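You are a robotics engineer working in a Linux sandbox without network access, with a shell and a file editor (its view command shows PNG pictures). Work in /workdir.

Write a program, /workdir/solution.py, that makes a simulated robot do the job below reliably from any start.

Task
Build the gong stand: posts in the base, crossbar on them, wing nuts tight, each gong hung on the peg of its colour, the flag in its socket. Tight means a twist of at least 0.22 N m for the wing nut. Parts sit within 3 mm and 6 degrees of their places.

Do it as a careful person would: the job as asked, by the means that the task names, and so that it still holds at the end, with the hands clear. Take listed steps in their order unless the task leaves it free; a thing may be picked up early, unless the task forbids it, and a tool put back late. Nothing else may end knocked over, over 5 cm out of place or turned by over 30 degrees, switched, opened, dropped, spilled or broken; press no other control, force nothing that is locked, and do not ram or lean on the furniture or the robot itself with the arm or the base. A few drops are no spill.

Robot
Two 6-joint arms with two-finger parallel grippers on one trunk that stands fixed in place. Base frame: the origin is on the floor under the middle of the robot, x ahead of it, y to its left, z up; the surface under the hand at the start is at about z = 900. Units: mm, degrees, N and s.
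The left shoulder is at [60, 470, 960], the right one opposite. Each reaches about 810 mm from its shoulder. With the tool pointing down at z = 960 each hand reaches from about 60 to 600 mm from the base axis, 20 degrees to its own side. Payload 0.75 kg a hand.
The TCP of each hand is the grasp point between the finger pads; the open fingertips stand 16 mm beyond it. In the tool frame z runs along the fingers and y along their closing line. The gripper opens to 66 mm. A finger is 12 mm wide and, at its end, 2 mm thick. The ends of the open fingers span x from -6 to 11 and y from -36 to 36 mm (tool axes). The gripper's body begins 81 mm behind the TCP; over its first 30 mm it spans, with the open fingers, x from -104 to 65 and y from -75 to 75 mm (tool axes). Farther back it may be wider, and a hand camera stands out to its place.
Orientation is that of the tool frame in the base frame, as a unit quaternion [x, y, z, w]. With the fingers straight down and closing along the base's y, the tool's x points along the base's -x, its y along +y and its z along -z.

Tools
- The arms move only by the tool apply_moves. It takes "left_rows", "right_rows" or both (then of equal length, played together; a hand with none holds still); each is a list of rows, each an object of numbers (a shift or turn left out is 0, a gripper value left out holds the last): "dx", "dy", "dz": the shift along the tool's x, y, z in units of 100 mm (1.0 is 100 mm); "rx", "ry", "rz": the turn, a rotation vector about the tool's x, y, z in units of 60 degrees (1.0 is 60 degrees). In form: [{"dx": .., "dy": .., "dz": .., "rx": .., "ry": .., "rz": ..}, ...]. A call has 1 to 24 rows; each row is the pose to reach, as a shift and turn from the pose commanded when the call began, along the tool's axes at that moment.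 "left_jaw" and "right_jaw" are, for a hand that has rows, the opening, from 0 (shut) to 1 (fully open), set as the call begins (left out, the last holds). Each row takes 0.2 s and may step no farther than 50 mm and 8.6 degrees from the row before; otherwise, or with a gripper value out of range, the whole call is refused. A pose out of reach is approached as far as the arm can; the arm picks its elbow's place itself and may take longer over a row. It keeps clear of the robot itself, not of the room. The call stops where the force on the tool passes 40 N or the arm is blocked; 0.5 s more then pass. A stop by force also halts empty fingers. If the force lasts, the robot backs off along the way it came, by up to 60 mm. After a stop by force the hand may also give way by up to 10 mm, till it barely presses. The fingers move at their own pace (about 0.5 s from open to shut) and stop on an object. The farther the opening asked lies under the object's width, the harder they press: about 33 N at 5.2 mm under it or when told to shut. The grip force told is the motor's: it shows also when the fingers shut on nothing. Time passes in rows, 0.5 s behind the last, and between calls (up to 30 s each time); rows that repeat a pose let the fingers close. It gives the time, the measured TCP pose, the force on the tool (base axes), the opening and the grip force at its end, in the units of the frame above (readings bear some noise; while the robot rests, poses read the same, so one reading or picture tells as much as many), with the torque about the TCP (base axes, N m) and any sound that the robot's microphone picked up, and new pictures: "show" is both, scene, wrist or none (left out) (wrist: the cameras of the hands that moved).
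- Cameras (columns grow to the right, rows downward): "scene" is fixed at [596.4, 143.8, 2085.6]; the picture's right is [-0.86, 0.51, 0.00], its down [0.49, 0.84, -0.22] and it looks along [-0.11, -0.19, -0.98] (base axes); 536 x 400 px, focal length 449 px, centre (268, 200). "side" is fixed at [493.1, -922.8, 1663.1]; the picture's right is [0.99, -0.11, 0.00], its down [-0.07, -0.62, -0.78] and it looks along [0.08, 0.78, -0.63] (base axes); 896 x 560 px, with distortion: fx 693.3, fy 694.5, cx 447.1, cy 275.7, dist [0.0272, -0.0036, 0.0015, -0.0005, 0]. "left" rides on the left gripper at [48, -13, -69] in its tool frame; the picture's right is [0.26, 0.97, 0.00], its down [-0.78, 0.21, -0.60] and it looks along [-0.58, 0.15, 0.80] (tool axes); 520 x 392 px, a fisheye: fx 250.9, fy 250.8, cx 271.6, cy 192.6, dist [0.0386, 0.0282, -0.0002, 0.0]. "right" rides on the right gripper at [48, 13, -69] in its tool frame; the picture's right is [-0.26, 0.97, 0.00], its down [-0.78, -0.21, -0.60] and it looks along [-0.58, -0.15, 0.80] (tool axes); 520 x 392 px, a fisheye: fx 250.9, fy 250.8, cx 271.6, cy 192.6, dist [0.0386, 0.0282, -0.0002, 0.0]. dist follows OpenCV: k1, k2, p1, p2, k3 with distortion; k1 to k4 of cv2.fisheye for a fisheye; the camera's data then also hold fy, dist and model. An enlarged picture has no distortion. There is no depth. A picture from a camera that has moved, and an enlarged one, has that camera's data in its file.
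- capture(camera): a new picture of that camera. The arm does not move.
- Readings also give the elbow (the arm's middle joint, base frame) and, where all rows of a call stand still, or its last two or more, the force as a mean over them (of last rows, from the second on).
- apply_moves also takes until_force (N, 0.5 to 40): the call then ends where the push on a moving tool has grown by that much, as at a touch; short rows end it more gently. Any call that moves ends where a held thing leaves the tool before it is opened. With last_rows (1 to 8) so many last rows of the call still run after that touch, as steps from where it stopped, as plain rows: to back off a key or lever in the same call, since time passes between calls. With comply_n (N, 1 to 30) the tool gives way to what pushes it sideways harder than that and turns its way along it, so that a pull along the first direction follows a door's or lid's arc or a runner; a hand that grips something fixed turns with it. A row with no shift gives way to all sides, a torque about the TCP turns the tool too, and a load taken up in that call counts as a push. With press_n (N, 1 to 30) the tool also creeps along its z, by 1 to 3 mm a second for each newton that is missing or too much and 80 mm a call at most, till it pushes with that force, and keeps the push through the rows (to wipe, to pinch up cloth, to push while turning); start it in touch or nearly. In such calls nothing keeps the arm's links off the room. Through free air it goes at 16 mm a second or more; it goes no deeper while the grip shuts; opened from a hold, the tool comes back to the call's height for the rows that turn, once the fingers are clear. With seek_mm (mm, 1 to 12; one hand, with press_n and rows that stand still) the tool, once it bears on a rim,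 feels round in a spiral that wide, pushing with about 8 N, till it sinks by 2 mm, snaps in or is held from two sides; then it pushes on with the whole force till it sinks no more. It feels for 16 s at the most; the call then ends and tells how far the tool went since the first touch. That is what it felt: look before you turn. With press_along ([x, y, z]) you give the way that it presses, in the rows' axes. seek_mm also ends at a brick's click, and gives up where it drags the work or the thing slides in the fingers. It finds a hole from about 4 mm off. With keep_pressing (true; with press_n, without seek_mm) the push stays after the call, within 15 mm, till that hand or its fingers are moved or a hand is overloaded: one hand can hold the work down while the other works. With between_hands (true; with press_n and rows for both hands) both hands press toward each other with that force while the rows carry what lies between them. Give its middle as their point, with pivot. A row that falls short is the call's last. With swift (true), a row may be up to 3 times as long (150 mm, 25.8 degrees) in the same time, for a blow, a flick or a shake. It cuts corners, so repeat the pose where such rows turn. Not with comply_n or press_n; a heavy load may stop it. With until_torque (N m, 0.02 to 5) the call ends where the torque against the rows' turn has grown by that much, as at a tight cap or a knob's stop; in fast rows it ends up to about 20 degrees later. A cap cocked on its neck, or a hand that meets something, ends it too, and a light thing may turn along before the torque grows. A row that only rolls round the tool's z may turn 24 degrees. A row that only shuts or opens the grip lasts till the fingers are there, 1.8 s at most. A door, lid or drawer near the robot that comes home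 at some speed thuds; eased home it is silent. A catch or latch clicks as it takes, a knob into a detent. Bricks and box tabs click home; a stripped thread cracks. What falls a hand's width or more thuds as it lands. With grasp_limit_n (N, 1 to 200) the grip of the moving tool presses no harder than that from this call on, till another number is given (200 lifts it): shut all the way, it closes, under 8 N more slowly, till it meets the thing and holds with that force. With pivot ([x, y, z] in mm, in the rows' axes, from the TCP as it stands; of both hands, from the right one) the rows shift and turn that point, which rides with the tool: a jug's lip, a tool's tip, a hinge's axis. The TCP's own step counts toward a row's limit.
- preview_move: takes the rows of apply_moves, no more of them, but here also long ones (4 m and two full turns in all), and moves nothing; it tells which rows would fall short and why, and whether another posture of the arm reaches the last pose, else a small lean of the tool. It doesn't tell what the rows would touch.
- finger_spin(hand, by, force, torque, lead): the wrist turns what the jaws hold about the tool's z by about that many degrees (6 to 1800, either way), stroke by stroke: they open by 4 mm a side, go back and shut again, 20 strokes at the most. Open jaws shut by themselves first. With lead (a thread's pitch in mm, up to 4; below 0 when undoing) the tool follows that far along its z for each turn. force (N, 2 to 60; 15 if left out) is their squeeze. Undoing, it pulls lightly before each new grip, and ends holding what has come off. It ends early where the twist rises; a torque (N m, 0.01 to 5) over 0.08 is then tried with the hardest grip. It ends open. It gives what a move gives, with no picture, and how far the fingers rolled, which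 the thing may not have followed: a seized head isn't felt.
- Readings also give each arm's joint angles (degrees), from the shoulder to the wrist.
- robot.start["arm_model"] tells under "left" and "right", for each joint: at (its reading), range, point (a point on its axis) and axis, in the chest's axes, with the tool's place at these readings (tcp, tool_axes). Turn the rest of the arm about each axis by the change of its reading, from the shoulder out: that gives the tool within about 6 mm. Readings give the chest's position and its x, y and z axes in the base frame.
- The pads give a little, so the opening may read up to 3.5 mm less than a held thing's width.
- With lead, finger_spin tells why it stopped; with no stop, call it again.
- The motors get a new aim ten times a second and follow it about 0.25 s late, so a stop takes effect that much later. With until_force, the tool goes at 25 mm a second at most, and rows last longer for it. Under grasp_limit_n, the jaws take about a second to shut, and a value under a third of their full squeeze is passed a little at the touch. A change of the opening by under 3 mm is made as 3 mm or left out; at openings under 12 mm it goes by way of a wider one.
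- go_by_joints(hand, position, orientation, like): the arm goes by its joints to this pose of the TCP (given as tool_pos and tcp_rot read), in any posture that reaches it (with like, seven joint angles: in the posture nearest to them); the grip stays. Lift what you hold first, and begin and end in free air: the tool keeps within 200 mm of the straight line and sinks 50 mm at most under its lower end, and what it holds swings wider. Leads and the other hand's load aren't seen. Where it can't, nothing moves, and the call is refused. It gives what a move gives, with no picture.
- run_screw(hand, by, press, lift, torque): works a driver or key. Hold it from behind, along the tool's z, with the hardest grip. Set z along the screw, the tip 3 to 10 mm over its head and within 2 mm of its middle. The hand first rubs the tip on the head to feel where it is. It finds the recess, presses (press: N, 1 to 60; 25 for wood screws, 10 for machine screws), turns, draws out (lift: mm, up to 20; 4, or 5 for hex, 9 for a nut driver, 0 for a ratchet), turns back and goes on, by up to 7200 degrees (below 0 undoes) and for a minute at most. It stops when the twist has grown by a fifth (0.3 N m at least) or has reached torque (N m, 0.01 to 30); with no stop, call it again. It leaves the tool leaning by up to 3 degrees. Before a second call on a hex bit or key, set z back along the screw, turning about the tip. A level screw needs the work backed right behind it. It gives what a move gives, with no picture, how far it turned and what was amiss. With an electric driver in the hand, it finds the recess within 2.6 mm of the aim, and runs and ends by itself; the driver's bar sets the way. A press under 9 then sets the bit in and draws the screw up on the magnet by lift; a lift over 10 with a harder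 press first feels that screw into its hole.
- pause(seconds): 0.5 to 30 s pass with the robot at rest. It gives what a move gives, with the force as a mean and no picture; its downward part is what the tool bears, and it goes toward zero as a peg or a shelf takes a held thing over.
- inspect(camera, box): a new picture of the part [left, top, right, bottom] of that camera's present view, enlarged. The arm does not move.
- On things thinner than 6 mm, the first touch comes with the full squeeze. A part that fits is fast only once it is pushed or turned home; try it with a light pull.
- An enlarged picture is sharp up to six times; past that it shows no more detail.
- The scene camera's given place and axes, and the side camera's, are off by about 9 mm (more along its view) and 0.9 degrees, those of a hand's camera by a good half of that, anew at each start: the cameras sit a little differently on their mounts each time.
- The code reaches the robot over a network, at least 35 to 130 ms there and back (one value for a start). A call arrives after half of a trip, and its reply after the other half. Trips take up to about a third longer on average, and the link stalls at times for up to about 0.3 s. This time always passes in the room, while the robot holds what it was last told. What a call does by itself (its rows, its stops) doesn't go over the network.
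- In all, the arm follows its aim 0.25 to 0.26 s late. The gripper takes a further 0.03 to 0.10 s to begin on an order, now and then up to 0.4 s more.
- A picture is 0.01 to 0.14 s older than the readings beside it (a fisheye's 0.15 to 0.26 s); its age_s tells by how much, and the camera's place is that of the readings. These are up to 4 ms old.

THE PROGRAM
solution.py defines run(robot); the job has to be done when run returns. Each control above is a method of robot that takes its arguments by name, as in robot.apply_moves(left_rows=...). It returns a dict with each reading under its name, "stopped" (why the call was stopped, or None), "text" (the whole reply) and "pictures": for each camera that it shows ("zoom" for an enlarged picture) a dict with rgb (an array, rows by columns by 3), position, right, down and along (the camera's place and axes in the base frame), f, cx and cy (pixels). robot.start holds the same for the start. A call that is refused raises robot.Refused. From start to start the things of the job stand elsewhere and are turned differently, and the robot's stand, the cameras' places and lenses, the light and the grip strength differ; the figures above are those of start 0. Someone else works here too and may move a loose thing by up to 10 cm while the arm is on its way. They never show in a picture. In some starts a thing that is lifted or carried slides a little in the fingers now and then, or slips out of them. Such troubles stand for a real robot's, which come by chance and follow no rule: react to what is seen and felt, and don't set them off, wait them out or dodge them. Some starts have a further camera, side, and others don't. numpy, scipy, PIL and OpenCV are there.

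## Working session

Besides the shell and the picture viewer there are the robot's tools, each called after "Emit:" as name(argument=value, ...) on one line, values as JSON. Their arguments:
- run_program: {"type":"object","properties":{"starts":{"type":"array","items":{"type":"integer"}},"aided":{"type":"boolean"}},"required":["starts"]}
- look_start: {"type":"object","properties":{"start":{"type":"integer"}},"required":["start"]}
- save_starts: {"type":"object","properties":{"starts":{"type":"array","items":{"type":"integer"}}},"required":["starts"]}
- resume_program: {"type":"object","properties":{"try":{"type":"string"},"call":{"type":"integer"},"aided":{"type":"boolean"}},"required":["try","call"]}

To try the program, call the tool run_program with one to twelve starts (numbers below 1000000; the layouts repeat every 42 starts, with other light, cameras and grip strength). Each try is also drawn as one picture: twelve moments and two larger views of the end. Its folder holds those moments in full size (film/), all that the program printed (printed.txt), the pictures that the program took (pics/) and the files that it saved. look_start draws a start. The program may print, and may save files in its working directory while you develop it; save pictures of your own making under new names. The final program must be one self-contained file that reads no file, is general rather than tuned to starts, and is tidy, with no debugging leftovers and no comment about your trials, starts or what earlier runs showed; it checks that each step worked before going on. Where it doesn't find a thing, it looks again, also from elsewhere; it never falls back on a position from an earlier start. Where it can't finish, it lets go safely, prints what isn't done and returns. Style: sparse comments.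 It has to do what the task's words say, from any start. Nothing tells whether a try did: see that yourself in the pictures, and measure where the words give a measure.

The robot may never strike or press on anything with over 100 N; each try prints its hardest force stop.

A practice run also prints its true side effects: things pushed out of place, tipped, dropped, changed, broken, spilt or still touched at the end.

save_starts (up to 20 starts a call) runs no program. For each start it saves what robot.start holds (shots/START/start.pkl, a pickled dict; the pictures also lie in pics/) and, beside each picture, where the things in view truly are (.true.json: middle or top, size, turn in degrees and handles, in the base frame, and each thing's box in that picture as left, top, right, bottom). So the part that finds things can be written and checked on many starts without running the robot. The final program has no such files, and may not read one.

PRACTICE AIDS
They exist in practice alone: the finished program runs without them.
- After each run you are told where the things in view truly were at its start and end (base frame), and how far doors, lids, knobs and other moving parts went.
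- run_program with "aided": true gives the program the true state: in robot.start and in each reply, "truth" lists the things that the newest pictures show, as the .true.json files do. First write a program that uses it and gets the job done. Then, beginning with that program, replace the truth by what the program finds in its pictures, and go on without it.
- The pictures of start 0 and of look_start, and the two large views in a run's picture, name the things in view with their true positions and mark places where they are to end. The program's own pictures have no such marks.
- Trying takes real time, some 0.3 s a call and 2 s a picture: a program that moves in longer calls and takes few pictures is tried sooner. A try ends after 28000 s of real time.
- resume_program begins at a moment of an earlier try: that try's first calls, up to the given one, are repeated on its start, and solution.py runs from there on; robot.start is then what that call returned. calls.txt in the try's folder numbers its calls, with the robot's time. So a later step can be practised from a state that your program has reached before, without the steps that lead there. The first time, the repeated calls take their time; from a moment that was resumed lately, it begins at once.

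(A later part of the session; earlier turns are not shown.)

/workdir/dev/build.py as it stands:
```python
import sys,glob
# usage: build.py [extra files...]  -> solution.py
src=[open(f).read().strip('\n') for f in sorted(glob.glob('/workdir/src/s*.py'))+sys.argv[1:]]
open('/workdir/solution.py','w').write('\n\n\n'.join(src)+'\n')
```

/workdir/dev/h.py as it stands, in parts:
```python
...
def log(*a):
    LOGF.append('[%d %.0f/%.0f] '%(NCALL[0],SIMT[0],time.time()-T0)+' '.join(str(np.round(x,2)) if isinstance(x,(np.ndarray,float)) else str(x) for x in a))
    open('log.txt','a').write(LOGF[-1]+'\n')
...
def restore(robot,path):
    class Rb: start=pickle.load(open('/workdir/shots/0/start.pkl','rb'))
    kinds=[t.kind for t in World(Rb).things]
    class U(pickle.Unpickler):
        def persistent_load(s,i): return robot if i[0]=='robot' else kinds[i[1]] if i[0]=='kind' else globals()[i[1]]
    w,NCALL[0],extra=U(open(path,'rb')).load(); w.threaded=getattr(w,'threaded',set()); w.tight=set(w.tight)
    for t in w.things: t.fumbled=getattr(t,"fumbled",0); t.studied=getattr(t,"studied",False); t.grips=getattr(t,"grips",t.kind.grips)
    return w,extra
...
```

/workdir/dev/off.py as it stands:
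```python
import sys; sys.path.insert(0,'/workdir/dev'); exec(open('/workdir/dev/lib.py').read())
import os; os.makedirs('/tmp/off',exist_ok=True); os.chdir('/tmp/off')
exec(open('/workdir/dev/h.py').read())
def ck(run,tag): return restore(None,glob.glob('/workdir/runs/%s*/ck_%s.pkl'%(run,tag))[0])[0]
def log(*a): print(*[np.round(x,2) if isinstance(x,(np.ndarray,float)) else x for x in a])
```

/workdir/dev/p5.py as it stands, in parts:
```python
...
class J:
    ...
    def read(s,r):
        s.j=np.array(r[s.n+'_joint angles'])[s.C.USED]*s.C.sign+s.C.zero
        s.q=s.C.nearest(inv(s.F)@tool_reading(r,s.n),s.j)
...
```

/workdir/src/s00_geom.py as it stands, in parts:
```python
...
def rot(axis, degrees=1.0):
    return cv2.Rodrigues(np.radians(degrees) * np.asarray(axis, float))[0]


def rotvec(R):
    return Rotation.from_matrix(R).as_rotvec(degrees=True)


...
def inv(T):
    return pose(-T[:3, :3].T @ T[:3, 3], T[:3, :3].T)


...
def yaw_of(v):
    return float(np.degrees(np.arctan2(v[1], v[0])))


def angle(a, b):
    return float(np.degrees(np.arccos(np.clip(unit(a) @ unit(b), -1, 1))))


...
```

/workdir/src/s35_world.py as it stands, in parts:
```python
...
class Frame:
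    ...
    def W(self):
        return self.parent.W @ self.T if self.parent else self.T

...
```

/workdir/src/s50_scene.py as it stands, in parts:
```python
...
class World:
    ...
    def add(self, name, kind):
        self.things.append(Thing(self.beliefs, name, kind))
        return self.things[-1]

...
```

Emit:
run_program(starts=[75,80,81,82,83,114,115,116])

```text
start 75: the program ran to its end; ended at 2083 s after 1198 calls; force stops 0; side effects: none; picture: runs/053_start75/film.png
truly, at the start (base frame, mm): gong stand base middle [521.0, -84.0, 917.0], turned -89.0 degrees; square post middle [443.0, -348.0, 974.0], turned -82.0 degrees; square post middle [450.0, -398.0, 974.0], turned -82.0 degrees; white gong middle [405.0, 186.0, 942.0], turned -82.0 degrees; yellow gong middle [489.0, 139.0, 940.0], turned -82.0 degrees; orange gong middle [472.0, 254.0, 938.0], turned -82.0 degrees; red gong middle [397.0, 243.0, 936.0], turned -82.0 degrees; green gong middle [481.0, 197.0, 935.0], turned -82.0 degrees; blue gong middle [414.0, 128.0, 933.0], turned -82.0 degrees; crossbar middle [383.0, -90.0, 914.0], turned -87.0 degrees; wind flag middle [458.0, -464.0, 942.0], turned -83.0 degrees; wing nut middle [371.0, -317.0, 908.0], turned 17.0 degrees; wing nut middle [558.0, -423.0, 908.0], turned 179.0 degrees; slotted gong holder middle [443.0, 191.0, 908.0], turned -82.0 degrees; post holder middle [450.0, -398.0, 912.0], turned -82.0 degrees; wax tin lid middle [625.0, -220.0, 919.0], turned -90.0 degrees
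truly, at the end (base frame, mm): gong stand base middle [476.0, -66.0, 917.0], turned -74.0 degrees; square post middle [438.0, 64.0, 977.0], turned 14.0 degrees; square post middle [513.0, -195.0, 977.0], turned -76.0 degrees; white gong middle [422.0, 26.0, 1003.0], turned -73.0 degrees; yellow gong middle [435.0, -20.0, 1005.0], turned 106.0 degrees; orange gong middle [447.0, -61.0, 1007.0], turned 106.0 degrees; red gong middle [459.0, -99.0, 1009.0], turned 106.0 degrees; green gong middle [471.0, -136.0, 1011.0], turned 106.0 degrees; blue gong middle [481.0, -171.0, 1012.0], turned 106.0 degrees; crossbar middle [462.0, -69.0, 1034.0], turned -74.0 degrees; wind flag middle [479.0, -80.0, 1071.0], turned -74.0 degrees; wing nut middle [437.0, 64.0, 1045.0], turned 101.0 degrees; wing nut middle [513.0, -195.0, 1045.0], turned 87.0 degrees; post holder middle [448.0, -398.0, 912.0], turned -82.0 degrees; empty rifle magazine middle [625.0, 585.0, 927.0], turned -78.0 degrees; hex key middle [625.0, 480.0, 902.0], turned -70.0 degrees
truly, parts that move: top store unit drawer slides from 0 (shut) to 475 (open) mm: 0 at the start, 0 to 0 on the way, 0 at the end
The gong stand is built.
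troubles [('Lost the wing nut is not where it was though', 1), ('Lost the red gong is not where it was though', 1), ('Lost the white gong is not where it was thou', 1), ('Lost the green gong is not where it was thou', 1), ('Lost the yellow gong is not where it was tho', 1)] sim 2082.8
calls 1198 real 2289

start 80: the program ran to its end; ended at 1888 s after 1108 calls; force stops 0; side effects: none; picture: runs/053_start80/film.png
truly, at the start (base frame, mm): gong stand base middle [505.0, -37.0, 917.0], turned 85.0 degrees; square post middle [523.0, -283.0, 974.0], turned -79.0 degrees; square post middle [532.0, -332.0, 974.0], turned -79.0 degrees; white gong middle [385.0, 244.0, 942.0], turned -82.0 degrees; yellow gong middle [469.0, 198.0, 940.0], turned -82.0 degrees; orange gong middle [452.0, 313.0, 938.0], turned -82.0 degrees; red gong middle [377.0, 301.0, 936.0], turned -82.0 degrees; green gong middle [461.0, 255.0, 935.0], turned -82.0 degrees; blue gong middle [394.0, 187.0, 933.0], turned -82.0 degrees; crossbar middle [397.0, -293.0, 914.0], turned -91.0 degrees; wind flag middle [545.0, -398.0, 942.0], turned -79.0 degrees; wing nut middle [457.0, -229.0, 908.0], turned -67.0 degrees; wing nut middle [458.0, -384.0, 908.0], turned 125.0 degrees; slotted gong holder middle [423.0, 250.0, 908.0], turned -82.0 degrees; post holder middle [532.0, -332.0, 912.0], turned -79.0 degrees; felt wax dauber middle [615.0, -245.0, 927.0], turned -90.0 degrees
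truly, at the end (base frame, mm): gong stand base middle [482.0, -33.0, 917.0], turned 93.0 degrees; square post middle [474.0, 101.0, 977.0], turned 1.0 degrees; square post middle [490.0, -168.0, 977.0], turned -89.0 degrees; white gong middle [451.0, 66.0, 1003.0], turned -87.0 degrees; yellow gong middle [455.0, 20.0, 1005.0], turned -86.0 degrees; orange gong middle [457.0, -23.0, 1007.0], turned -87.0 degrees; red gong middle [459.0, -63.0, 1009.0], turned -87.0 degrees; green gong middle [462.0, -101.0, 1011.0], turned 93.0 degrees; blue gong middle [464.0, -138.0, 1012.0], turned 93.0 degrees; crossbar middle [469.0, -34.0, 1034.0], turned -86.0 degrees; wind flag middle [482.0, -49.0, 1071.0], turned -87.0 degrees; wing nut middle [474.0, 101.0, 1045.0], turned 119.0 degrees; wing nut middle [490.0, -168.0, 1045.0], turned 166.0 degrees; empty rifle magazine middle [625.0, 635.0, 927.0], turned -78.0 degrees; post holder middle [531.0, -332.0, 912.0], turned -79.0 degrees; slotted gong holder middle [423.0, 250.0, 908.0], turned -82.0 degrees
The gong stand is built.
troubles [('Lost the red gong is not where it was though', 1), ('Lost the white gong is not where it was thou', 1), ('Lost the blue gong is not where it was thoug', 1), ('Lost the orange gong is not where it was tho', 1)] sim 1887.6
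calls 1108 real 2084

start 81: the program ran to its end; ended at 1821 s after 1015 calls; force stops 0; side effects: none; picture: runs/053_start81/film.png
truly, at the start (base frame, mm): gong stand base middle [424.0, -21.0, 917.0], turned -87.0 degrees; square post middle [429.0, -251.0, 974.0], turned -97.0 degrees; square post middle [422.0, -301.0, 974.0], turned -97.0 degrees; white gong middle [292.0, 287.0, 942.0], turned -82.0 degrees; yellow gong middle [376.0, 240.0, 940.0], turned -82.0 degrees; orange gong middle [360.0, 355.0, 938.0], turned -82.0 degrees; red gong middle [284.0, 344.0, 936.0], turned -82.0 degrees; green gong middle [368.0, 298.0, 935.0], turned -82.0 degrees; blue gong middle [300.0, 230.0, 933.0], turned -82.0 degrees; crossbar middle [303.0, 27.0, 914.0], turned 103.0 degrees; wind flag middle [414.0, -367.0, 942.0], turned -97.0 degrees; wing nut middle [288.0, -215.0, 908.0], turned 64.0 degrees; wing nut middle [323.0, -329.0, 908.0], turned -125.0 degrees; slotted gong holder middle [330.0, 292.0, 908.0], turned -82.0 degrees; wax tin lid middle [525.0, -120.0, 919.0], turned -90.0 degrees; paste wax tin middle [525.0, -120.0, 910.0], turned -90.0 degrees
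truly, at the end (base frame, mm): gong stand base middle [424.0, -21.0, 917.0], turned -88.0 degrees; square post middle [418.0, 114.0, 977.0], turned 0.0 degrees; square post middle [430.0, -156.0, 977.0], turned -89.0 degrees; white gong middle [396.0, 81.0, 1003.0], turned -87.0 degrees; yellow gong middle [397.0, 33.0, 1005.0], turned -88.0 degrees; orange gong middle [399.0, -9.0, 1007.0], turned -87.0 degrees; red gong middle [400.0, -49.0, 1009.0], turned -88.0 degrees; green gong middle [403.0, -87.0, 1011.0], turned 93.0 degrees; blue gong middle [404.0, -124.0, 1012.0], turned 92.0 degrees; crossbar middle [410.0, -21.0, 1034.0], turned -88.0 degrees; wind flag middle [424.0, -38.0, 1070.0], turned -87.0 degrees; wing nut middle [418.0, 114.0, 1045.0], turned 89.0 degrees; wing nut middle [429.0, -156.0, 1045.0], turned 130.0 degrees; hex key middle [525.0, 580.0, 902.0], turned -70.0 degrees; empty rifle magazine middle [525.0, 685.0, 927.0], turned -78.0 degrees; slotted gong holder middle [329.0, 293.0, 908.0], turned -82.0 degrees
truly, parts that move: top store unit drawer slides from 0 (shut) to 475 (open) mm: 0 at the start, 0 to 0 on the way, 0 at the end
The gong stand is built.
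troubles [('Lost the red gong is not where it was though', 1), ('Lost the white gong is not where it was thou', 1), ('Lost the orange gong is not where it was tho', 1), ('Lost the green gong is not where it was thou', 1)] sim 1820.8
calls 1015 real 2050

start 82: the program ran to its end; ended at 1930 s after 1091 calls; force stops 0; side effects: none; picture: runs/053_start82/film.png
truly, at the start (base frame, mm): gong stand base middle [443.0, -72.0, 917.0], turned -93.0 degrees; square post middle [434.0, -320.0, 974.0], turned -95.0 degrees; square post middle [429.0, -370.0, 974.0], turned -95.0 degrees; white gong middle [393.0, 197.0, 942.0], turned -76.0 degrees; yellow gong middle [480.0, 159.0, 940.0], turned -76.0 degrees; orange gong middle [452.0, 271.0, 938.0], turned -76.0 degrees; red gong middle [378.0, 253.0, 936.0], turned -76.0 degrees; green gong middle [466.0, 215.0, 935.0], turned -76.0 degrees; blue gong middle [407.0, 140.0, 933.0], turned -76.0 degrees; crossbar middle [346.0, -144.0, 914.0], turned -91.0 degrees; wind flag middle [423.0, -436.0, 942.0], turned -95.0 degrees; wing nut middle [500.0, -345.0, 908.0], turned 160.0 degrees; wing nut middle [326.0, -438.0, 908.0], turned -20.0 degrees; slotted gong holder middle [429.0, 206.0, 908.0], turned -76.0 degrees; post holder middle [429.0, -370.0, 912.0], turned -95.0 degrees; wax tin lid middle [575.0, -220.0, 919.0], turned -90.0 degrees
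truly, at the end (base frame, mm): gong stand base middle [443.0, -72.0, 917.0], turned -93.0 degrees; square post middle [451.0, 62.0, 977.0], turned -6.0 degrees; square post middle [435.0, -207.0, 977.0], turned -96.0 degrees; white gong middle [424.0, 31.0, 1003.0], turned -92.0 degrees; yellow gong middle [421.0, -16.0, 1005.0], turned -93.0 degrees; orange gong middle [420.0, -59.0, 1007.0], turned -93.0 degrees; red gong middle [418.0, -99.0, 1009.0], turned -94.0 degrees; green gong middle [415.0, -137.0, 1011.0], turned 87.0 degrees; blue gong middle [414.0, -174.0, 1012.0], turned -93.0 degrees; crossbar middle [430.0, -71.0, 1034.0], turned -93.0 degrees; wind flag middle [442.0, -87.0, 1071.0], turned -93.0 degrees; wing nut middle [451.0, 62.0, 1045.0], turned 82.0 degrees; wing nut middle [435.0, -207.0, 1045.0], turned 160.0 degrees; post holder middle [429.0, -370.0, 912.0], turned -96.0 degrees; empty rifle magazine middle [575.0, 585.0, 927.0], turned -78.0 degrees; hex key middle [575.0, 480.0, 902.0], turned -70.0 degrees
truly, parts that move: top store unit drawer slides from 0 (shut) to 475 (open) mm: 0 at the start, 0 to 0 on the way, 0 at the end; kitchen scale tare button slides from 0 (shut) to 2 (open) mm: -0 at the start, -0 to -0 on the way, -0 at the end
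The gong stand is built.
troubles [('Lost the red gong is not where it was though', 1), ('Lost the white gong is not where it was thou', 1), ('Lost the orange gong is not where it was tho', 1), ('Lost the green gong is not where it was thou', 1)] sim 1930.4
calls 1091 real 2100

start 83: the program ran to its end; ended at 1976 s after 1158 calls; force stops 0; side effects: none; picture: runs/053_start83/film.png
truly, at the start (base frame, mm): gong stand base middle [492.0, -21.0, 917.0], turned -95.0 degrees; square post middle [498.0, -229.0, 974.0], turned -115.0 degrees; square post middle [476.0, -274.0, 974.0], turned -115.0 degrees; white gong middle [463.0, 338.0, 942.0], turned -94.0 degrees; yellow gong middle [535.0, 275.0, 940.0], turned -94.0 degrees; orange gong middle [542.0, 391.0, 938.0], turned -94.0 degrees; red gong middle [467.0, 396.0, 936.0], turned -94.0 degrees; green gong middle [539.0, 333.0, 935.0], turned -94.0 degrees; blue gong middle [459.0, 280.0, 933.0], turned -94.0 degrees; crossbar middle [372.0, 23.0, 914.0], turned -89.0 degrees; wind flag middle [448.0, -335.0, 942.0], turned -115.0 degrees; wing nut middle [358.0, -228.0, 908.0], turned 38.0 degrees; wing nut middle [505.0, -405.0, 908.0], turned -23.0 degrees; post holder middle [476.0, -274.0, 912.0], turned -115.0 degrees; slotted gong holder middle [501.0, 335.0, 908.0], turned -94.0 degrees; wax tin lid middle [625.0, -120.0, 919.0], turned -90.0 degrees
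truly, at the end (base frame, mm): gong stand base middle [492.0, -21.0, 917.0], turned -95.0 degrees; square post middle [504.0, 113.0, 977.0], turned 83.0 degrees; square post middle [481.0, -156.0, 977.0], turned -97.0 degrees; white gong middle [476.0, 82.0, 1003.0], turned -95.0 degrees; yellow gong middle [473.0, 35.0, 1005.0], turned -95.0 degrees; orange gong middle [469.0, -7.0, 1007.0], turned -95.0 degrees; red gong middle [465.0, -47.0, 1009.0], turned -94.0 degrees; green gong middle [463.0, -85.0, 1011.0], turned 85.0 degrees; blue gong middle [459.0, -122.0, 1012.0], turned -96.0 degrees; crossbar middle [479.0, -20.0, 1034.0], turned -95.0 degrees; wind flag middle [491.0, -36.0, 1071.0], turned -95.0 degrees; wing nut middle [504.0, 113.0, 1045.0], turned 99.0 degrees; wing nut middle [480.0, -156.0, 1045.0], turned 177.0 degrees; slotted gong holder middle [500.0, 336.0, 908.0], turned -94.0 degrees; post holder middle [476.0, -275.0, 912.0], turned -115.0 degrees; hex key middle [625.0, 580.0, 902.0], turned -70.0 degrees
truly, parts that move: top store unit drawer slides from 0 (shut) to 475 (open) mm: 0 at the start, 0 to 0 on the way, 0 at the end; kitchen scale tare button slides from 0 (shut) to 2 (open) mm: -0 at the start, -0 to -0 on the way, -0 at the end
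The gong stand is built.
troubles [('Lost the wing nut is not where it was though', 1), ('Lost the blue gong is not where it was thoug', 1), ('Lost the white gong is not where it was thou', 1), ('Lost the green gong is not where it was thou', 1), ('Lost the orange gong is not where it was tho', 1)] sim 1976.4
calls 1158 real 2169

start 114: the program ran to its end; ended at 1727 s after 1002 calls; force stops 0; side effects: none; picture: runs/053_start114/film.png
truly, at the start (base frame, mm): gong stand base middle [472.0, 42.0, 917.0], turned -88.0 degrees; square post middle [504.0, -195.0, 974.0], turned -105.0 degrees; square post middle [491.0, -243.0, 974.0], turned -105.0 degrees; white gong middle [334.0, 325.0, 942.0], turned -80.0 degrees; yellow gong middle [419.0, 281.0, 940.0], turned -80.0 degrees; orange gong middle [400.0, 395.0, 938.0], turned -80.0 degrees; red gong middle [325.0, 383.0, 936.0], turned -80.0 degrees; green gong middle [409.0, 338.0, 935.0], turned -80.0 degrees; blue gong middle [344.0, 268.0, 933.0], turned -80.0 degrees; crossbar middle [320.0, 22.0, 914.0], turned -90.0 degrees; wind flag middle [473.0, -307.0, 942.0], turned -105.0 degrees; wing nut middle [401.0, -300.0, 908.0], turned -34.0 degrees; wing nut middle [375.0, -194.0, 908.0], turned -95.0 degrees; slotted gong holder middle [372.0, 332.0, 908.0], turned -80.0 degrees; steel parts tray middle [600.0, 480.0, 909.0], turned -94.0 degrees; scope ring nut middle [655.0, 295.0, 903.0], turned -110.0 degrees
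truly, at the end (base frame, mm): gong stand base middle [472.0, 41.0, 917.0], turned -88.0 degrees; square post middle [467.0, 176.0, 977.0], turned -1.0 degrees; square post middle [476.0, -94.0, 977.0], turned -91.0 degrees; white gong middle [444.0, 143.0, 1003.0], turned -88.0 degrees; yellow gong middle [443.0, 95.0, 1005.0], turned -81.0 degrees; orange gong middle [448.0, 52.0, 1007.0], turned -88.0 degrees; red gong middle [448.0, 13.0, 1009.0], turned -88.0 degrees; green gong middle [451.0, -25.0, 1011.0], turned -88.0 degrees; blue gong middle [451.0, -62.0, 1012.0], turned -88.0 degrees; crossbar middle [459.0, 41.0, 1034.0], turned -88.0 degrees; wind flag middle [472.0, 26.0, 1071.0], turned -87.0 degrees; wing nut middle [476.0, -94.0, 1045.0], turned 151.0 degrees; wing nut middle [467.0, 176.0, 1045.0], turned 116.0 degrees; slotted gong holder middle [369.0, 332.0, 908.0], turned -80.0 degrees; hex key middle [575.0, 630.0, 902.0], turned -70.0 degrees; empty rifle magazine middle [575.0, 735.0, 927.0], turned -78.0 degrees
The gong stand is built.
troubles [('Lost the red gong is not where it was though', 1), ('Lost the orange gong is not where it was tho', 1), ('Lost the green gong is not where it was thou', 1)] sim 1726.9
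calls 1002 real 1921

start 115: the program ran to its end; ended at 1770 s after 1034 calls; force stops 0; side effects: none; picture: runs/053_start115/film.png
truly, at the start (base frame, mm): gong stand base middle [461.0, 22.0, 917.0], turned -88.0 degrees; square post middle [471.0, -254.0, 974.0], turned -85.0 degrees; square post middle [475.0, -304.0, 974.0], turned -85.0 degrees; white gong middle [342.0, 296.0, 942.0], turned -77.0 degrees; yellow gong middle [429.0, 257.0, 940.0], turned -77.0 degrees; orange gong middle [402.0, 370.0, 938.0], turned -77.0 degrees; red gong middle [328.0, 352.0, 936.0], turned -77.0 degrees; green gong middle [416.0, 313.0, 935.0], turned -77.0 degrees; blue gong middle [355.0, 239.0, 933.0], turned -77.0 degrees; crossbar middle [361.0, 16.0, 914.0], turned -96.0 degrees; wind flag middle [481.0, -370.0, 942.0], turned -85.0 degrees; wing nut middle [359.0, -292.0, 908.0], turned -28.0 degrees; wing nut middle [532.0, -377.0, 908.0], turned -96.0 degrees; slotted gong holder middle [379.0, 305.0, 908.0], turned -77.0 degrees; wax tin lid middle [575.0, -120.0, 919.0], turned -90.0 degrees; paste wax tin middle [575.0, -120.0, 910.0], turned -90.0 degrees
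truly, at the end (base frame, mm): gong stand base middle [462.0, 23.0, 917.0], turned -87.0 degrees; square post middle [456.0, 158.0, 977.0], turned 0.0 degrees; square post middle [469.0, -112.0, 977.0], turned -90.0 degrees; white gong middle [434.0, 124.0, 1003.0], turned 93.0 degrees; yellow gong middle [436.0, 77.0, 1005.0], turned -87.0 degrees; orange gong middle [437.0, 34.0, 1007.0], turned -87.0 degrees; red gong middle [439.0, -6.0, 1009.0], turned -87.0 degrees; green gong middle [441.0, -44.0, 1011.0], turned -87.0 degrees; blue gong middle [444.0, -81.0, 1012.0], turned 93.0 degrees; crossbar middle [450.0, 23.0, 1034.0], turned -87.0 degrees; wind flag middle [463.0, 9.0, 1071.0], turned -87.0 degrees; wing nut middle [456.0, 158.0, 1045.0], turned 104.0 degrees; wing nut middle [469.0, -112.0, 1045.0], turned 167.0 degrees; slotted gong holder middle [379.0, 305.0, 908.0], turned -77.0 degrees; hex key middle [575.0, 580.0, 902.0], turned -70.0 degrees; empty rifle magazine middle [575.0, 685.0, 927.0], turned -78.0 degrees
truly, parts that move: kitchen scale tare button slides from 0 (shut) to 2 (open) mm: -0 at the start, -0 to -0 on the way, -0 at the end
The gong stand is built.
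troubles [('Trouble the post sticks push_home<set_post<a', 1), ('Lost the white gong is not where it was thou', 1), ('Lost the blue gong is not where it was thoug', 1), ('Lost the orange gong is not where it was tho', 1), ('Lost the yellow gong is not where it was tho', 1)] sim 1769.6
calls 1034 real 2030

start 116: the program ran to its end; ended at 1950 s after 1176 calls; force stops 0; side effects: none; picture: runs/053_start116/film.png
truly, at the start (base frame, mm): gong stand base middle [519.0, -37.0, 917.0], turned -89.0 degrees; square post middle [427.0, -268.0, 974.0], turned -90.0 degrees; square post middle [427.0, -318.0, 974.0], turned -90.0 degrees; white gong middle [401.0, 254.0, 942.0], turned -100.0 degrees; yellow gong middle [465.0, 183.0, 940.0], turned -100.0 degrees; orange gong middle [486.0, 297.0, 938.0], turned -100.0 degrees; red gong middle [411.0, 311.0, 936.0], turned -100.0 degrees; green gong middle [476.0, 240.0, 935.0], turned -100.0 degrees; blue gong middle [390.0, 197.0, 933.0], turned -100.0 degrees; crossbar middle [392.0, -33.0, 914.0], turned 101.0 degrees; wind flag middle [427.0, -384.0, 942.0], turned -90.0 degrees; wing nut middle [362.0, -311.0, 908.0], turned 110.0 degrees; wing nut middle [558.0, -390.0, 908.0], turned -159.0 degrees; slotted gong holder middle [438.0, 247.0, 908.0], turned -100.0 degrees; post holder middle [427.0, -318.0, 912.0], turned -90.0 degrees; wax tin lid middle [625.0, -170.0, 919.0], turned -90.0 degrees
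truly, at the end (base frame, mm): gong stand base middle [498.0, -31.0, 917.0], turned -81.0 degrees; square post middle [476.0, 102.0, 977.0], turned 7.0 degrees; square post middle [520.0, -164.0, 977.0], turned -83.0 degrees; white gong middle [456.0, 66.0, 1003.0], turned -80.0 degrees; yellow gong middle [465.0, 20.0, 1005.0], turned -81.0 degrees; orange gong middle [472.0, -23.0, 1007.0], turned -80.0 degrees; red gong middle [478.0, -62.0, 1009.0], turned 100.0 degrees; green gong middle [485.0, -100.0, 1011.0], turned 99.0 degrees; blue gong middle [491.0, -136.0, 1012.0], turned -81.0 degrees; crossbar middle [485.0, -33.0, 1034.0], turned -80.0 degrees; wind flag middle [500.0, -48.0, 1071.0], turned -80.0 degrees; wing nut middle [476.0, 102.0, 1045.0], turned 86.0 degrees; wing nut middle [520.0, -164.0, 1045.0], turned 172.0 degrees; post holder middle [427.0, -318.0, 912.0], turned -90.0 degrees; empty rifle magazine middle [625.0, 635.0, 927.0], turned -78.0 degrees; hex key middle [625.0, 530.0, 902.0], turned -70.0 degrees
truly, parts that move: kitchen scale tare button slides from 0 (shut) to 2 (open) mm: -0 at the start, -0 to -0 on the way, -0 at the end
The gong stand is built.
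troubles [('Lost the wing nut is not where it was though', 1), ('Lost the blue gong is not where it was thoug', 1), ('Lost the white gong is not where it was thou', 1), ('Lost the yellow gong is not where it was tho', 1), ('Lost the green gong is not where it was thou', 1)] sim 1950.0
calls 1176 real 2104
```

```bash
cd /workdir; awk '/STEP .*yellow/{f=1} /STEP .*flag/{f=0} f' runs/053_start114/log.txt | tail -12 | cut -c1-170; grep "yellow" runs/053_start114/log.txt | tail -3 | cut -c1-170; python3 - <<'E'
import glob,re,numpy as np
nat=[];fix=[];mis=[];lo=[]
for f in sorted(glob.glob('/workdir/runs/053_start*/log.txt')):
    m=0;seen=set()
    for l in open(f):
        if 'MISPLACE' in l: m=float(l.split()[-1])
        if ' steady ' in l: st=np.array(re.findall(r'\[([-\d. ]+)\]',l.split('steady')[1])[0].split(),float)
        if 'inplace' in l:
            v=np.array(re.findall(r'\[([-\d. ]+)\]',l.split('inplace')[1])[0].split(),float); name=l.split()[3]; who=l.split()[-1]
            if who=='release':
                (mis if m else fix if name in seen else nat).append((m,*st,*v)); seen.add(name); m=0
            if who=='look_over': lo.append(v)
np.set_printoptions(precision=2,suppress=True,linewidth=200)
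for n,a in (('nat',nat),('fix',fix),('look_over',lo)): a=np.array(a); print(n,len(a),a.mean(0),a.std(0),a.min(0),a.max(0))
print(np.array(sorted(mis))[:,[0,2,5,6]].T)
E
```

```text
[935 1590/1778]   fit right crossbar q 0.50 sup 99 [-1.1 -1.5  0.4 -0.3 -0.6  0. ] sd [1.1 1.2 1.1 1.  1.1 1. ]
[935 1590/1778]   fit right yellow_gong q 0.70 sup 71 [-0.3  0.5 -0.  -0.1 -0.1  0.1] sd [1.1 1.2 1.2 1.1 1.1 1.2]
[935 1590/1778] seat touched  [-2.1  0.8 -0.7] [-1.2  2.3 -0.8] doubt 0.3
[935 1590/1778] MISPLACE 5.8
[941 1597/1789] steady [-2.5 -4.2 -1.2] [ 4.1  1.8 -2. ]
[944 1600/1795]   fit left crossbar q 0.67 sup 188 [-0.8 -0.1  0.6 -0.4  0.  -0.2] sd [1.2 1.3 1.2 1.  1.1 1. ]
[944 1600/1795]   fit left yellow_gong q 0.75 sup 74 [ 0.9 -2.9 -0.2  1.6  0.   7.3] sd [2.8 1.5 1.3 3.8 3.8 6.2]
[945 1600/1796]   fit right crossbar q 0.50 sup 138 [ 0.  -1.3  0.7  0.1  0.7 -0.1] sd [1.1 1.2 1.1 1.  1.1 1. ]
[945 1600/1796]   fit right yellow_gong q 0.81 sup 92 [ 2.  -0.6 -1.6 -0.1  0.5  0.2] sd [2.1 1.9 1.9 1.3 1.3 2.2]
[945 1600/1796] inplace yellow gong True [-0.5 -1.5  0.1] release
[945 1600/1796] seat release  [-1.5  0.4 -3.1] [ 1.8 -1.7 -0.4] doubt 1.1
[945 1600/1796] CHECKPOINT 13 call 945 rss 406
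[945 1600/1796] inplace yellow gong True [-0.5 -1.5  0.1] release
[992 1691/1898]   fit left yellow_gong q 0.78 sup 69 [-0.9 -1.3  0.1  0.4 -0.8 -1.5] sd [1.8 2.2 1.7 2.7 2.7 3.8]
[992 1691/1898] inplace yellow gong True [ 0.8 -2.   0.2] look_over
nat 16 [ 0.   -0.11  0.67 -2.27 -0.06  0.55  0.27] [0.   0.57 0.48 0.44 0.46 0.42 0.14] [ 0.  -1.6 -0.  -3.2 -1.3 -0.3 -0. ] [ 0.   0.7  1.7 -1.3  0.6  1.4  0.6]
fix 31 [ 0.    0.13  0.59 -2.49  0.13  0.65  0.26] [0.   0.57 0.43 0.43 0.42 0.48 0.13] [ 0.  -0.9 -0.6 -3.2 -0.7 -0.7  0.1] [ 0.   1.7  1.3 -1.5  1.   1.4  0.5]
look_over 48 [0.14 0.52 0.21] [0.49 0.61 0.1 ] [-1.1 -2.  -0.1] [1.  1.2 0.4]
[[-3.4 -3.4 -3.4 -3.4 -3.4 -3.4 -3.4 -3.4  3.2  3.2  3.2  3.2  3.2  3.2  3.2  3.2  4.8  4.8  4.8  4.8  4.8  4.8  4.8  4.8  5.8  5.8  5.8  5.8  5.8  5.8  5.8  5.8]
 [ 3.2  2.9  3.3  3.5  3.1  3.1  3.8  3.1 -4.8 -3.8 -3.1 -3.6 -3.4 -3.5 -3.9 -3.3 -4.7 -4.1 -4.5 -4.9 -4.3 -5.2 -4.4 -5.2 -4.2 -5.2 -6.2 -6.3 -6.2 -6.  -6.  -7.9]
 [ 2.8  2.6  2.9  2.7  2.9  2.7  2.7  2.8 -4.8 -4.  -2.9 -4.  -3.5 -3.8 -4.2 -4.2 -4.9 -3.8 -5.3 -5.3 -4.6 -5.2 -4.2 -5.5 -1.5 -5.5 -6.4 -6.1 -6.3 -6.  -5.9 -6.9]
 [ 0.   0.2  0.   0.2  0.1  0.1  0.1  0.1  1.7  1.3  0.4  1.2  1.2  1.2  1.3  1.4  1.5  1.1  1.6  1.6  1.4  1.2  1.4  1.8  0.1  1.5  1.9  1.3  1.5  1.5  1.4  1.4]]
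```

```bash
cd /workdir/dev; export OMP_NUM_THREADS=1 OPENBLAS_NUM_THREADS=1 PYTHONPATH=.:$PYTHONPATH; python3 build.py; cat > g2.py <<'E'
exec(open('/workdir/dev/off.py').read())
A=[]
for f in sorted(glob.glob('/workdir/runs/053_*/ck_13.pkl')+glob.glob('/workdir/runs/046_*/ck_13.pkl')):
    w=restore(None,f)[0]
    for g in w.gongs.values():
        p=g.place; now=inv(p.parent.W)@g.W; A.append([*rotvec(now[:3,:3]@p.T[:3,:3].T),angle(now[:3,0],p.T[:3,0]),angle(now[:3,1],p.T[:3,1])])
    print(f[14:26],rotvec(w.bar.W[:3,:3]@rot(Z,-yaw_of(w.bar.W[:3,0]))).round(1),end='; ')
A=np.array(A); print(); print(len(A),A.mean(0),A.std(0)); print(np.sort(np.abs(A),0)[-5:])
E
python3 g2.py | cut -c1-600
```

```text
046_start136 [ 0.1 -0.5 -0. ]; 046_start143 [ 0.2 -0.4 -0. ]; 046_start144 [-0.1 -0.5  0. ]; 046_start145 [ 0.2 -0.6  0. ]; 046_start146 [-0.1 -0.7  0. ]; 046_start147 [ 0.  -0.8 -0. ]; 046_start148 [ 0.  -0.7 -0. ]; 046_start149 [-0.1 -0.8 -0. ]; 053_start114 [ 0.  -0.7 -0. ]; 053_start115 [ 0.1 -0.8 -0. ]; 053_start116 [ 0.1 -0.5  0. ]; 053_start75/ [ 0.2 -0.7  0. ]; 053_start80/ [ 0.1 -0.9 -0. ]; 053_start81/ [ 0.  -0.8  0. ]; 053_start82/ [ 0.  -0.6 -0. ]; 053_start83/ [ 0.  -0.6 -0. ]; 
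96 [-0.24  0.01  0.08  1.05  0.5 ] [0.23 1.18 0.84 1.   0.75]
[[0.58 2.54 0.89 2.75 1.08]
 [0.6  2.7  0.96 2.81 1.12]
 [0.62 2.79 1.42 2.94 1.43]
 [0.87 2.93 2.12 3.32 2.14]
 [0.96 3.26 7.23 7.43 7.24]]
```

```bash
cd /workdir; wc -l solution.py src/*; cat src/s45_kinds*; cat dev/ed.py; cat dev/build.py
```

```text
  3038 solution.py
   131 src/s00_geom.py
   110 src/s10_shape.py
   102 src/s15_parts.py
   212 src/s20_view.py
    95 src/s25_space.py
    71 src/s30_chain.py
   124 src/s35_world.py
   323 src/s40_arm.py
   139 src/s45_kinds.py
   205 src/s50_scene.py
   261 src/s55_survey.py
   110 src/s57_hunt.py
   517 src/s60_handle.py
   213 src/s70_join.py
   119 src/s75_nuts.py
   282 src/s80_job.py
  6052 total
# ---------------------------------------------------------------- kinds of things and their grips

Grip = collections.namedtuple("Grip", "T width cost yields skims", defaults=(0.0, 5.0, False))
PLAY = 12


def grips_about(point, closing, ahead, width, leans, cost=0.0, depth=11.0, yields=5.0):
    """Tool poses that pinch a point, from the way ahead leaned about the closing line."""
    grips = []
    for lean, flip in itertools.product(leans, (1, -1)):
        R = frame(rot(closing, lean) @ ahead, flip * closing)
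        grips.append(Grip(pose(point - R @ (4.5, 0, depth), R), width, cost, yields))
    return grips


def skimming_grips(point, closing, down, width, beyond, cost):
    """Grips for a thing that lies flat: the fingertips go only so far beyond the point."""
    grips = []
    for lean in range(-45, 46, 15):
        corner = np.abs(rot(Z, lean)[0]) @ (2, 4.9, 0)
        grips += grips_about(point + (beyond - corner) * down, closing, down, width, [lean], cost + abs(lean) / 5, 14)
    return [grip._replace(skims=True) for grip in grips]


class Kind:
    """Its looks, its room, its grips and the ways it can rest, each as a turn about its x axis."""

    def __init__(self, shape, boxes, grips=(), rests=(0,), paint="odd", rolls=False, colours=("white",)):
        self.shape, self.boxes, self.paint, self.rolls, self.colours = shape, boxes, paint, rolls, colours
        self.points = skin(boxes, 6 if max(half.max() for _, half in boxes) < 80 else 10)
        self.cloud = Cloud(self.points, 0)
        self.centre = (self.points.min(0) + self.points.max(0)) / 2
        self.grips = [g for g in grips if hand_cloud(round(g.width + 6)).gaps(g.T, boxes)[0] > 0
                      and hand_cloud(round(g.width + PLAY)).gaps(backed(g.T, 52), boxes)[0] > 13]
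        self.size, self.volume = norm(np.ptp(self.points, axis=0)), sum(8e-6 * half.prod() for _, half in boxes)
        turned = [pose(-R @ self.centre, R) for R in turns(0, np.array(rests))]
        self.rests = [shifted(T, -Z * at(T, self.points)[:, 2].min()) for T in turned]

    def apart(self, points, W):
        """How far points lie outside the thing in a pose."""
        return np.min([box_distance(at(inv(W @ T), points), half) for T, half in self.boxes], 0).max()


def post_kind():
    grips = []
    for closing in (X, Y):
        for z, cost in ((45, 4), (65, 0), (85, 1), (102, 3)):
            grips += grips_about(z * Z, closing, -Z, 16, range(-135, 136, 15), cost, 9)
        for z, side in itertools.product((65, 90), (1, -1)):
            grips += skimming_grips(z * Z, closing, side * np.cross(Z, closing), 16, 6.5, 10)
    return Kind(post_shape(), [box((-8, 8), (-8, 8), (0, 112)), box((-3, 3), (-3, 3), (112, 138))], grips,
                (90, 0))


def bar_kind():
    boxes, grips = [box((-150, 150), (-9, 9), (0, 14)), box((-8, 8), (-8, 8), (14, 27.5))], []
    for x in PEGS:
        boxes += [box((x - 6.5, x + 6.5), (-20, -9), (.5, 13.5)), box((x - 4, x + 4), (-35, -20), (3, 11))]
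    for x in (8, -33.5, 47):
        grips += grips_about(np.array([x, 0, 7.5]), Y, -Z, 18, range(-40, 41, 10), abs(x) / 4, 12.5)
        grips += grips_about(np.array([x, 0, 5.8]), Y, -Z, 18, range(-20, 21, 10), abs(x) / 4 - 8, 12.5)
    for x in (-33.5, 19, 47):
        for ahead in (Y, -Y):
            grips += grips_about(np.array([x, 0, 7]), Z, ahead, 14, range(-45, 46, 15), abs(x) / 8, 10)
    return Kind(bar_shape(), boxes, grips, (0, -90))


def nut_kind():
    boxes = [box((-8.5, 8.5), (-8.5, 8.5), (0, 12)), box((-17.5, 17.5), (-2, 2), (6, 22.5))]
    grips = [grip for roll, depth in itertools.product((0, -12, 12, -24, 24), (10, 13)) for grip in
             grips_about(18 * Z, rot(Z, roll) @ X, -Z, 35, range(-150, 151, 15), abs(roll) + 4 * (depth - 10), depth)]
    for ahead, roll, skew_ in itertools.product((Y, -Y), (0, -18, 18), (0, -18, 18)):
        R, cost = rot(X, roll) @ rot(Y, skew_), 30 + abs(roll) + abs(skew_)
        grips += grips_about(11.5 * Z, R @ Z, R @ ahead, 23 + abs(skew_) / 3, range(-45, 46, 15), cost, 13.5, 19)
    for roll in (0, -20, 20):
        grips += grips_about(7 * Z, rot(Z, roll) @ Y, -Z, 17, range(-135, 136, 15), 12 + abs(roll), 12)
    grips += skimming_grips(18 * Z, X, rot(X, 60) @ Z, 35, 2.8, 20)
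    return Kind(nut_shape(), boxes, grips, (90, 0, 180, 120), rolls=True)


def gong_kind(colour):
    w = GONG_WIDTH[colour]
    top = w + 33
    boxes = [box((-w / 2, w / 2), (-2, 2), (0, w)), box((-10, 10), (-2, 2), (w, top))]
    across = [*range(-135, -44, 15), *range(45, 136, 15)]
    grips = (grips_about((top - 7) * Z, X, -Z, 20, range(-90, 91, 15), 0)
             + grips_about((w + 8) * Z, X, -Z, 20, across, 1)
             + grips_about((top - 12) * Z, X, -Z, 20, across, 30, 15)
             + grips_about(w / 2 * Z, X, -Z, w, across, 1))
    for down in (Y, -Y):
        grips += skimming_grips(.6 * w * Z, X, down, w, 1.1, 40) + skimming_grips((w + 9) * Z, X, down, 20, 1.1, 43)
    for z, cost in ((w / 2, 40), (w + 3, 43), (top - 6, 43)):
        grips += grips_about(z * Z, Y, -Z, 4, range(0, 360, 15), cost, 11, 3)
    return Kind(gong_shape(colour), boxes, grips, (90,), colours=(colour,))


def flag_kind():
    boxes = [box((-6, 6), (-6, 6), (0, 44)), box((-2, 2), (-2, 2), (44, 75)), box((2, 20), (-1, 1), (50, 75)),
             box((20, 36), (-1, 1), (56, 68))]
    grips = []
    for turn in range(0, 180, 15):
        grips += grips_about(32 * Z, rot(Z, turn) @ X, -Z, 12, range(-105, 106, 15))
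    for turn in (-9, 0, 9, 171, 180, 189):
        grips += skimming_grips(30 * Z, rot(Z, turn) @ X, rot(Z, turn) @ Y, 12, 4, 10)
    return Kind(flag_shape(), boxes, grips, (90, -90), rolls=True, colours=("white", "red"))


def base_kind():
    boxes = [box((-150, 150), (-40, 40), (0, 8))] + [box((x - 14, x + 14), (-14, 14), (8, 34)) for x in (-SPAN, SPAN)]
    return Kind(base_shape(), boxes, paint="dark")


def holder_kind(sx, sy, sz):
    return Kind(holder_shape(sx, sy, sz), [box((-sx / 2, sx / 2), (-sy / 2, sy / 2), (0, sz))], paint="wood")


Place = collections.namedtuple("Place", "parent T tips within")


class Thing(Frame):
    def __init__(self, beliefs, name, kind):
        super().__init__(beliefs, pose(R=rot(Z, -90)), 6 * [0])
        self.name, self.kind, self.found, self.studied, self.mounted = name, kind, False, False, False
        self.home, self.place, self.grips, self.fumbled = None, None, kind.grips, 0

    @property
    def centre(self):
        return at(self.W, self.kind.centre)

    @property
    def boxes(self):
        return placed_boxes(self.kind.boxes, self.W)

    def shun(self, grip):
        self.grips = [other._replace(cost=other.cost + 15) if other is grip else other for other in self.grips]

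    def in_place(self):
        parent, T, tips, within = self.place
        return np.linalg.norm((at(inv(parent.W) @ self.W, tips) - at(T, tips)) / within, axis=1).max() < 1
import glob
def sub(f,a,b,n=1):
    f=glob.glob('/workdir/src/s%s*'%f)[0] if f[0]!='/' else f
    s=open(f).read(); assert a in s,(f,a); open(f,'w').write(s.replace(a,b,n))
import sys,glob
# usage: build.py [extra files...]  -> solution.py
src=[open(f).read().strip('\n') for f in sorted(glob.glob('/workdir/src/s*.py'))+sys.argv[1:]]
open('/workdir/solution.py','w').write('\n\n\n'.join(src)+'\n')
```

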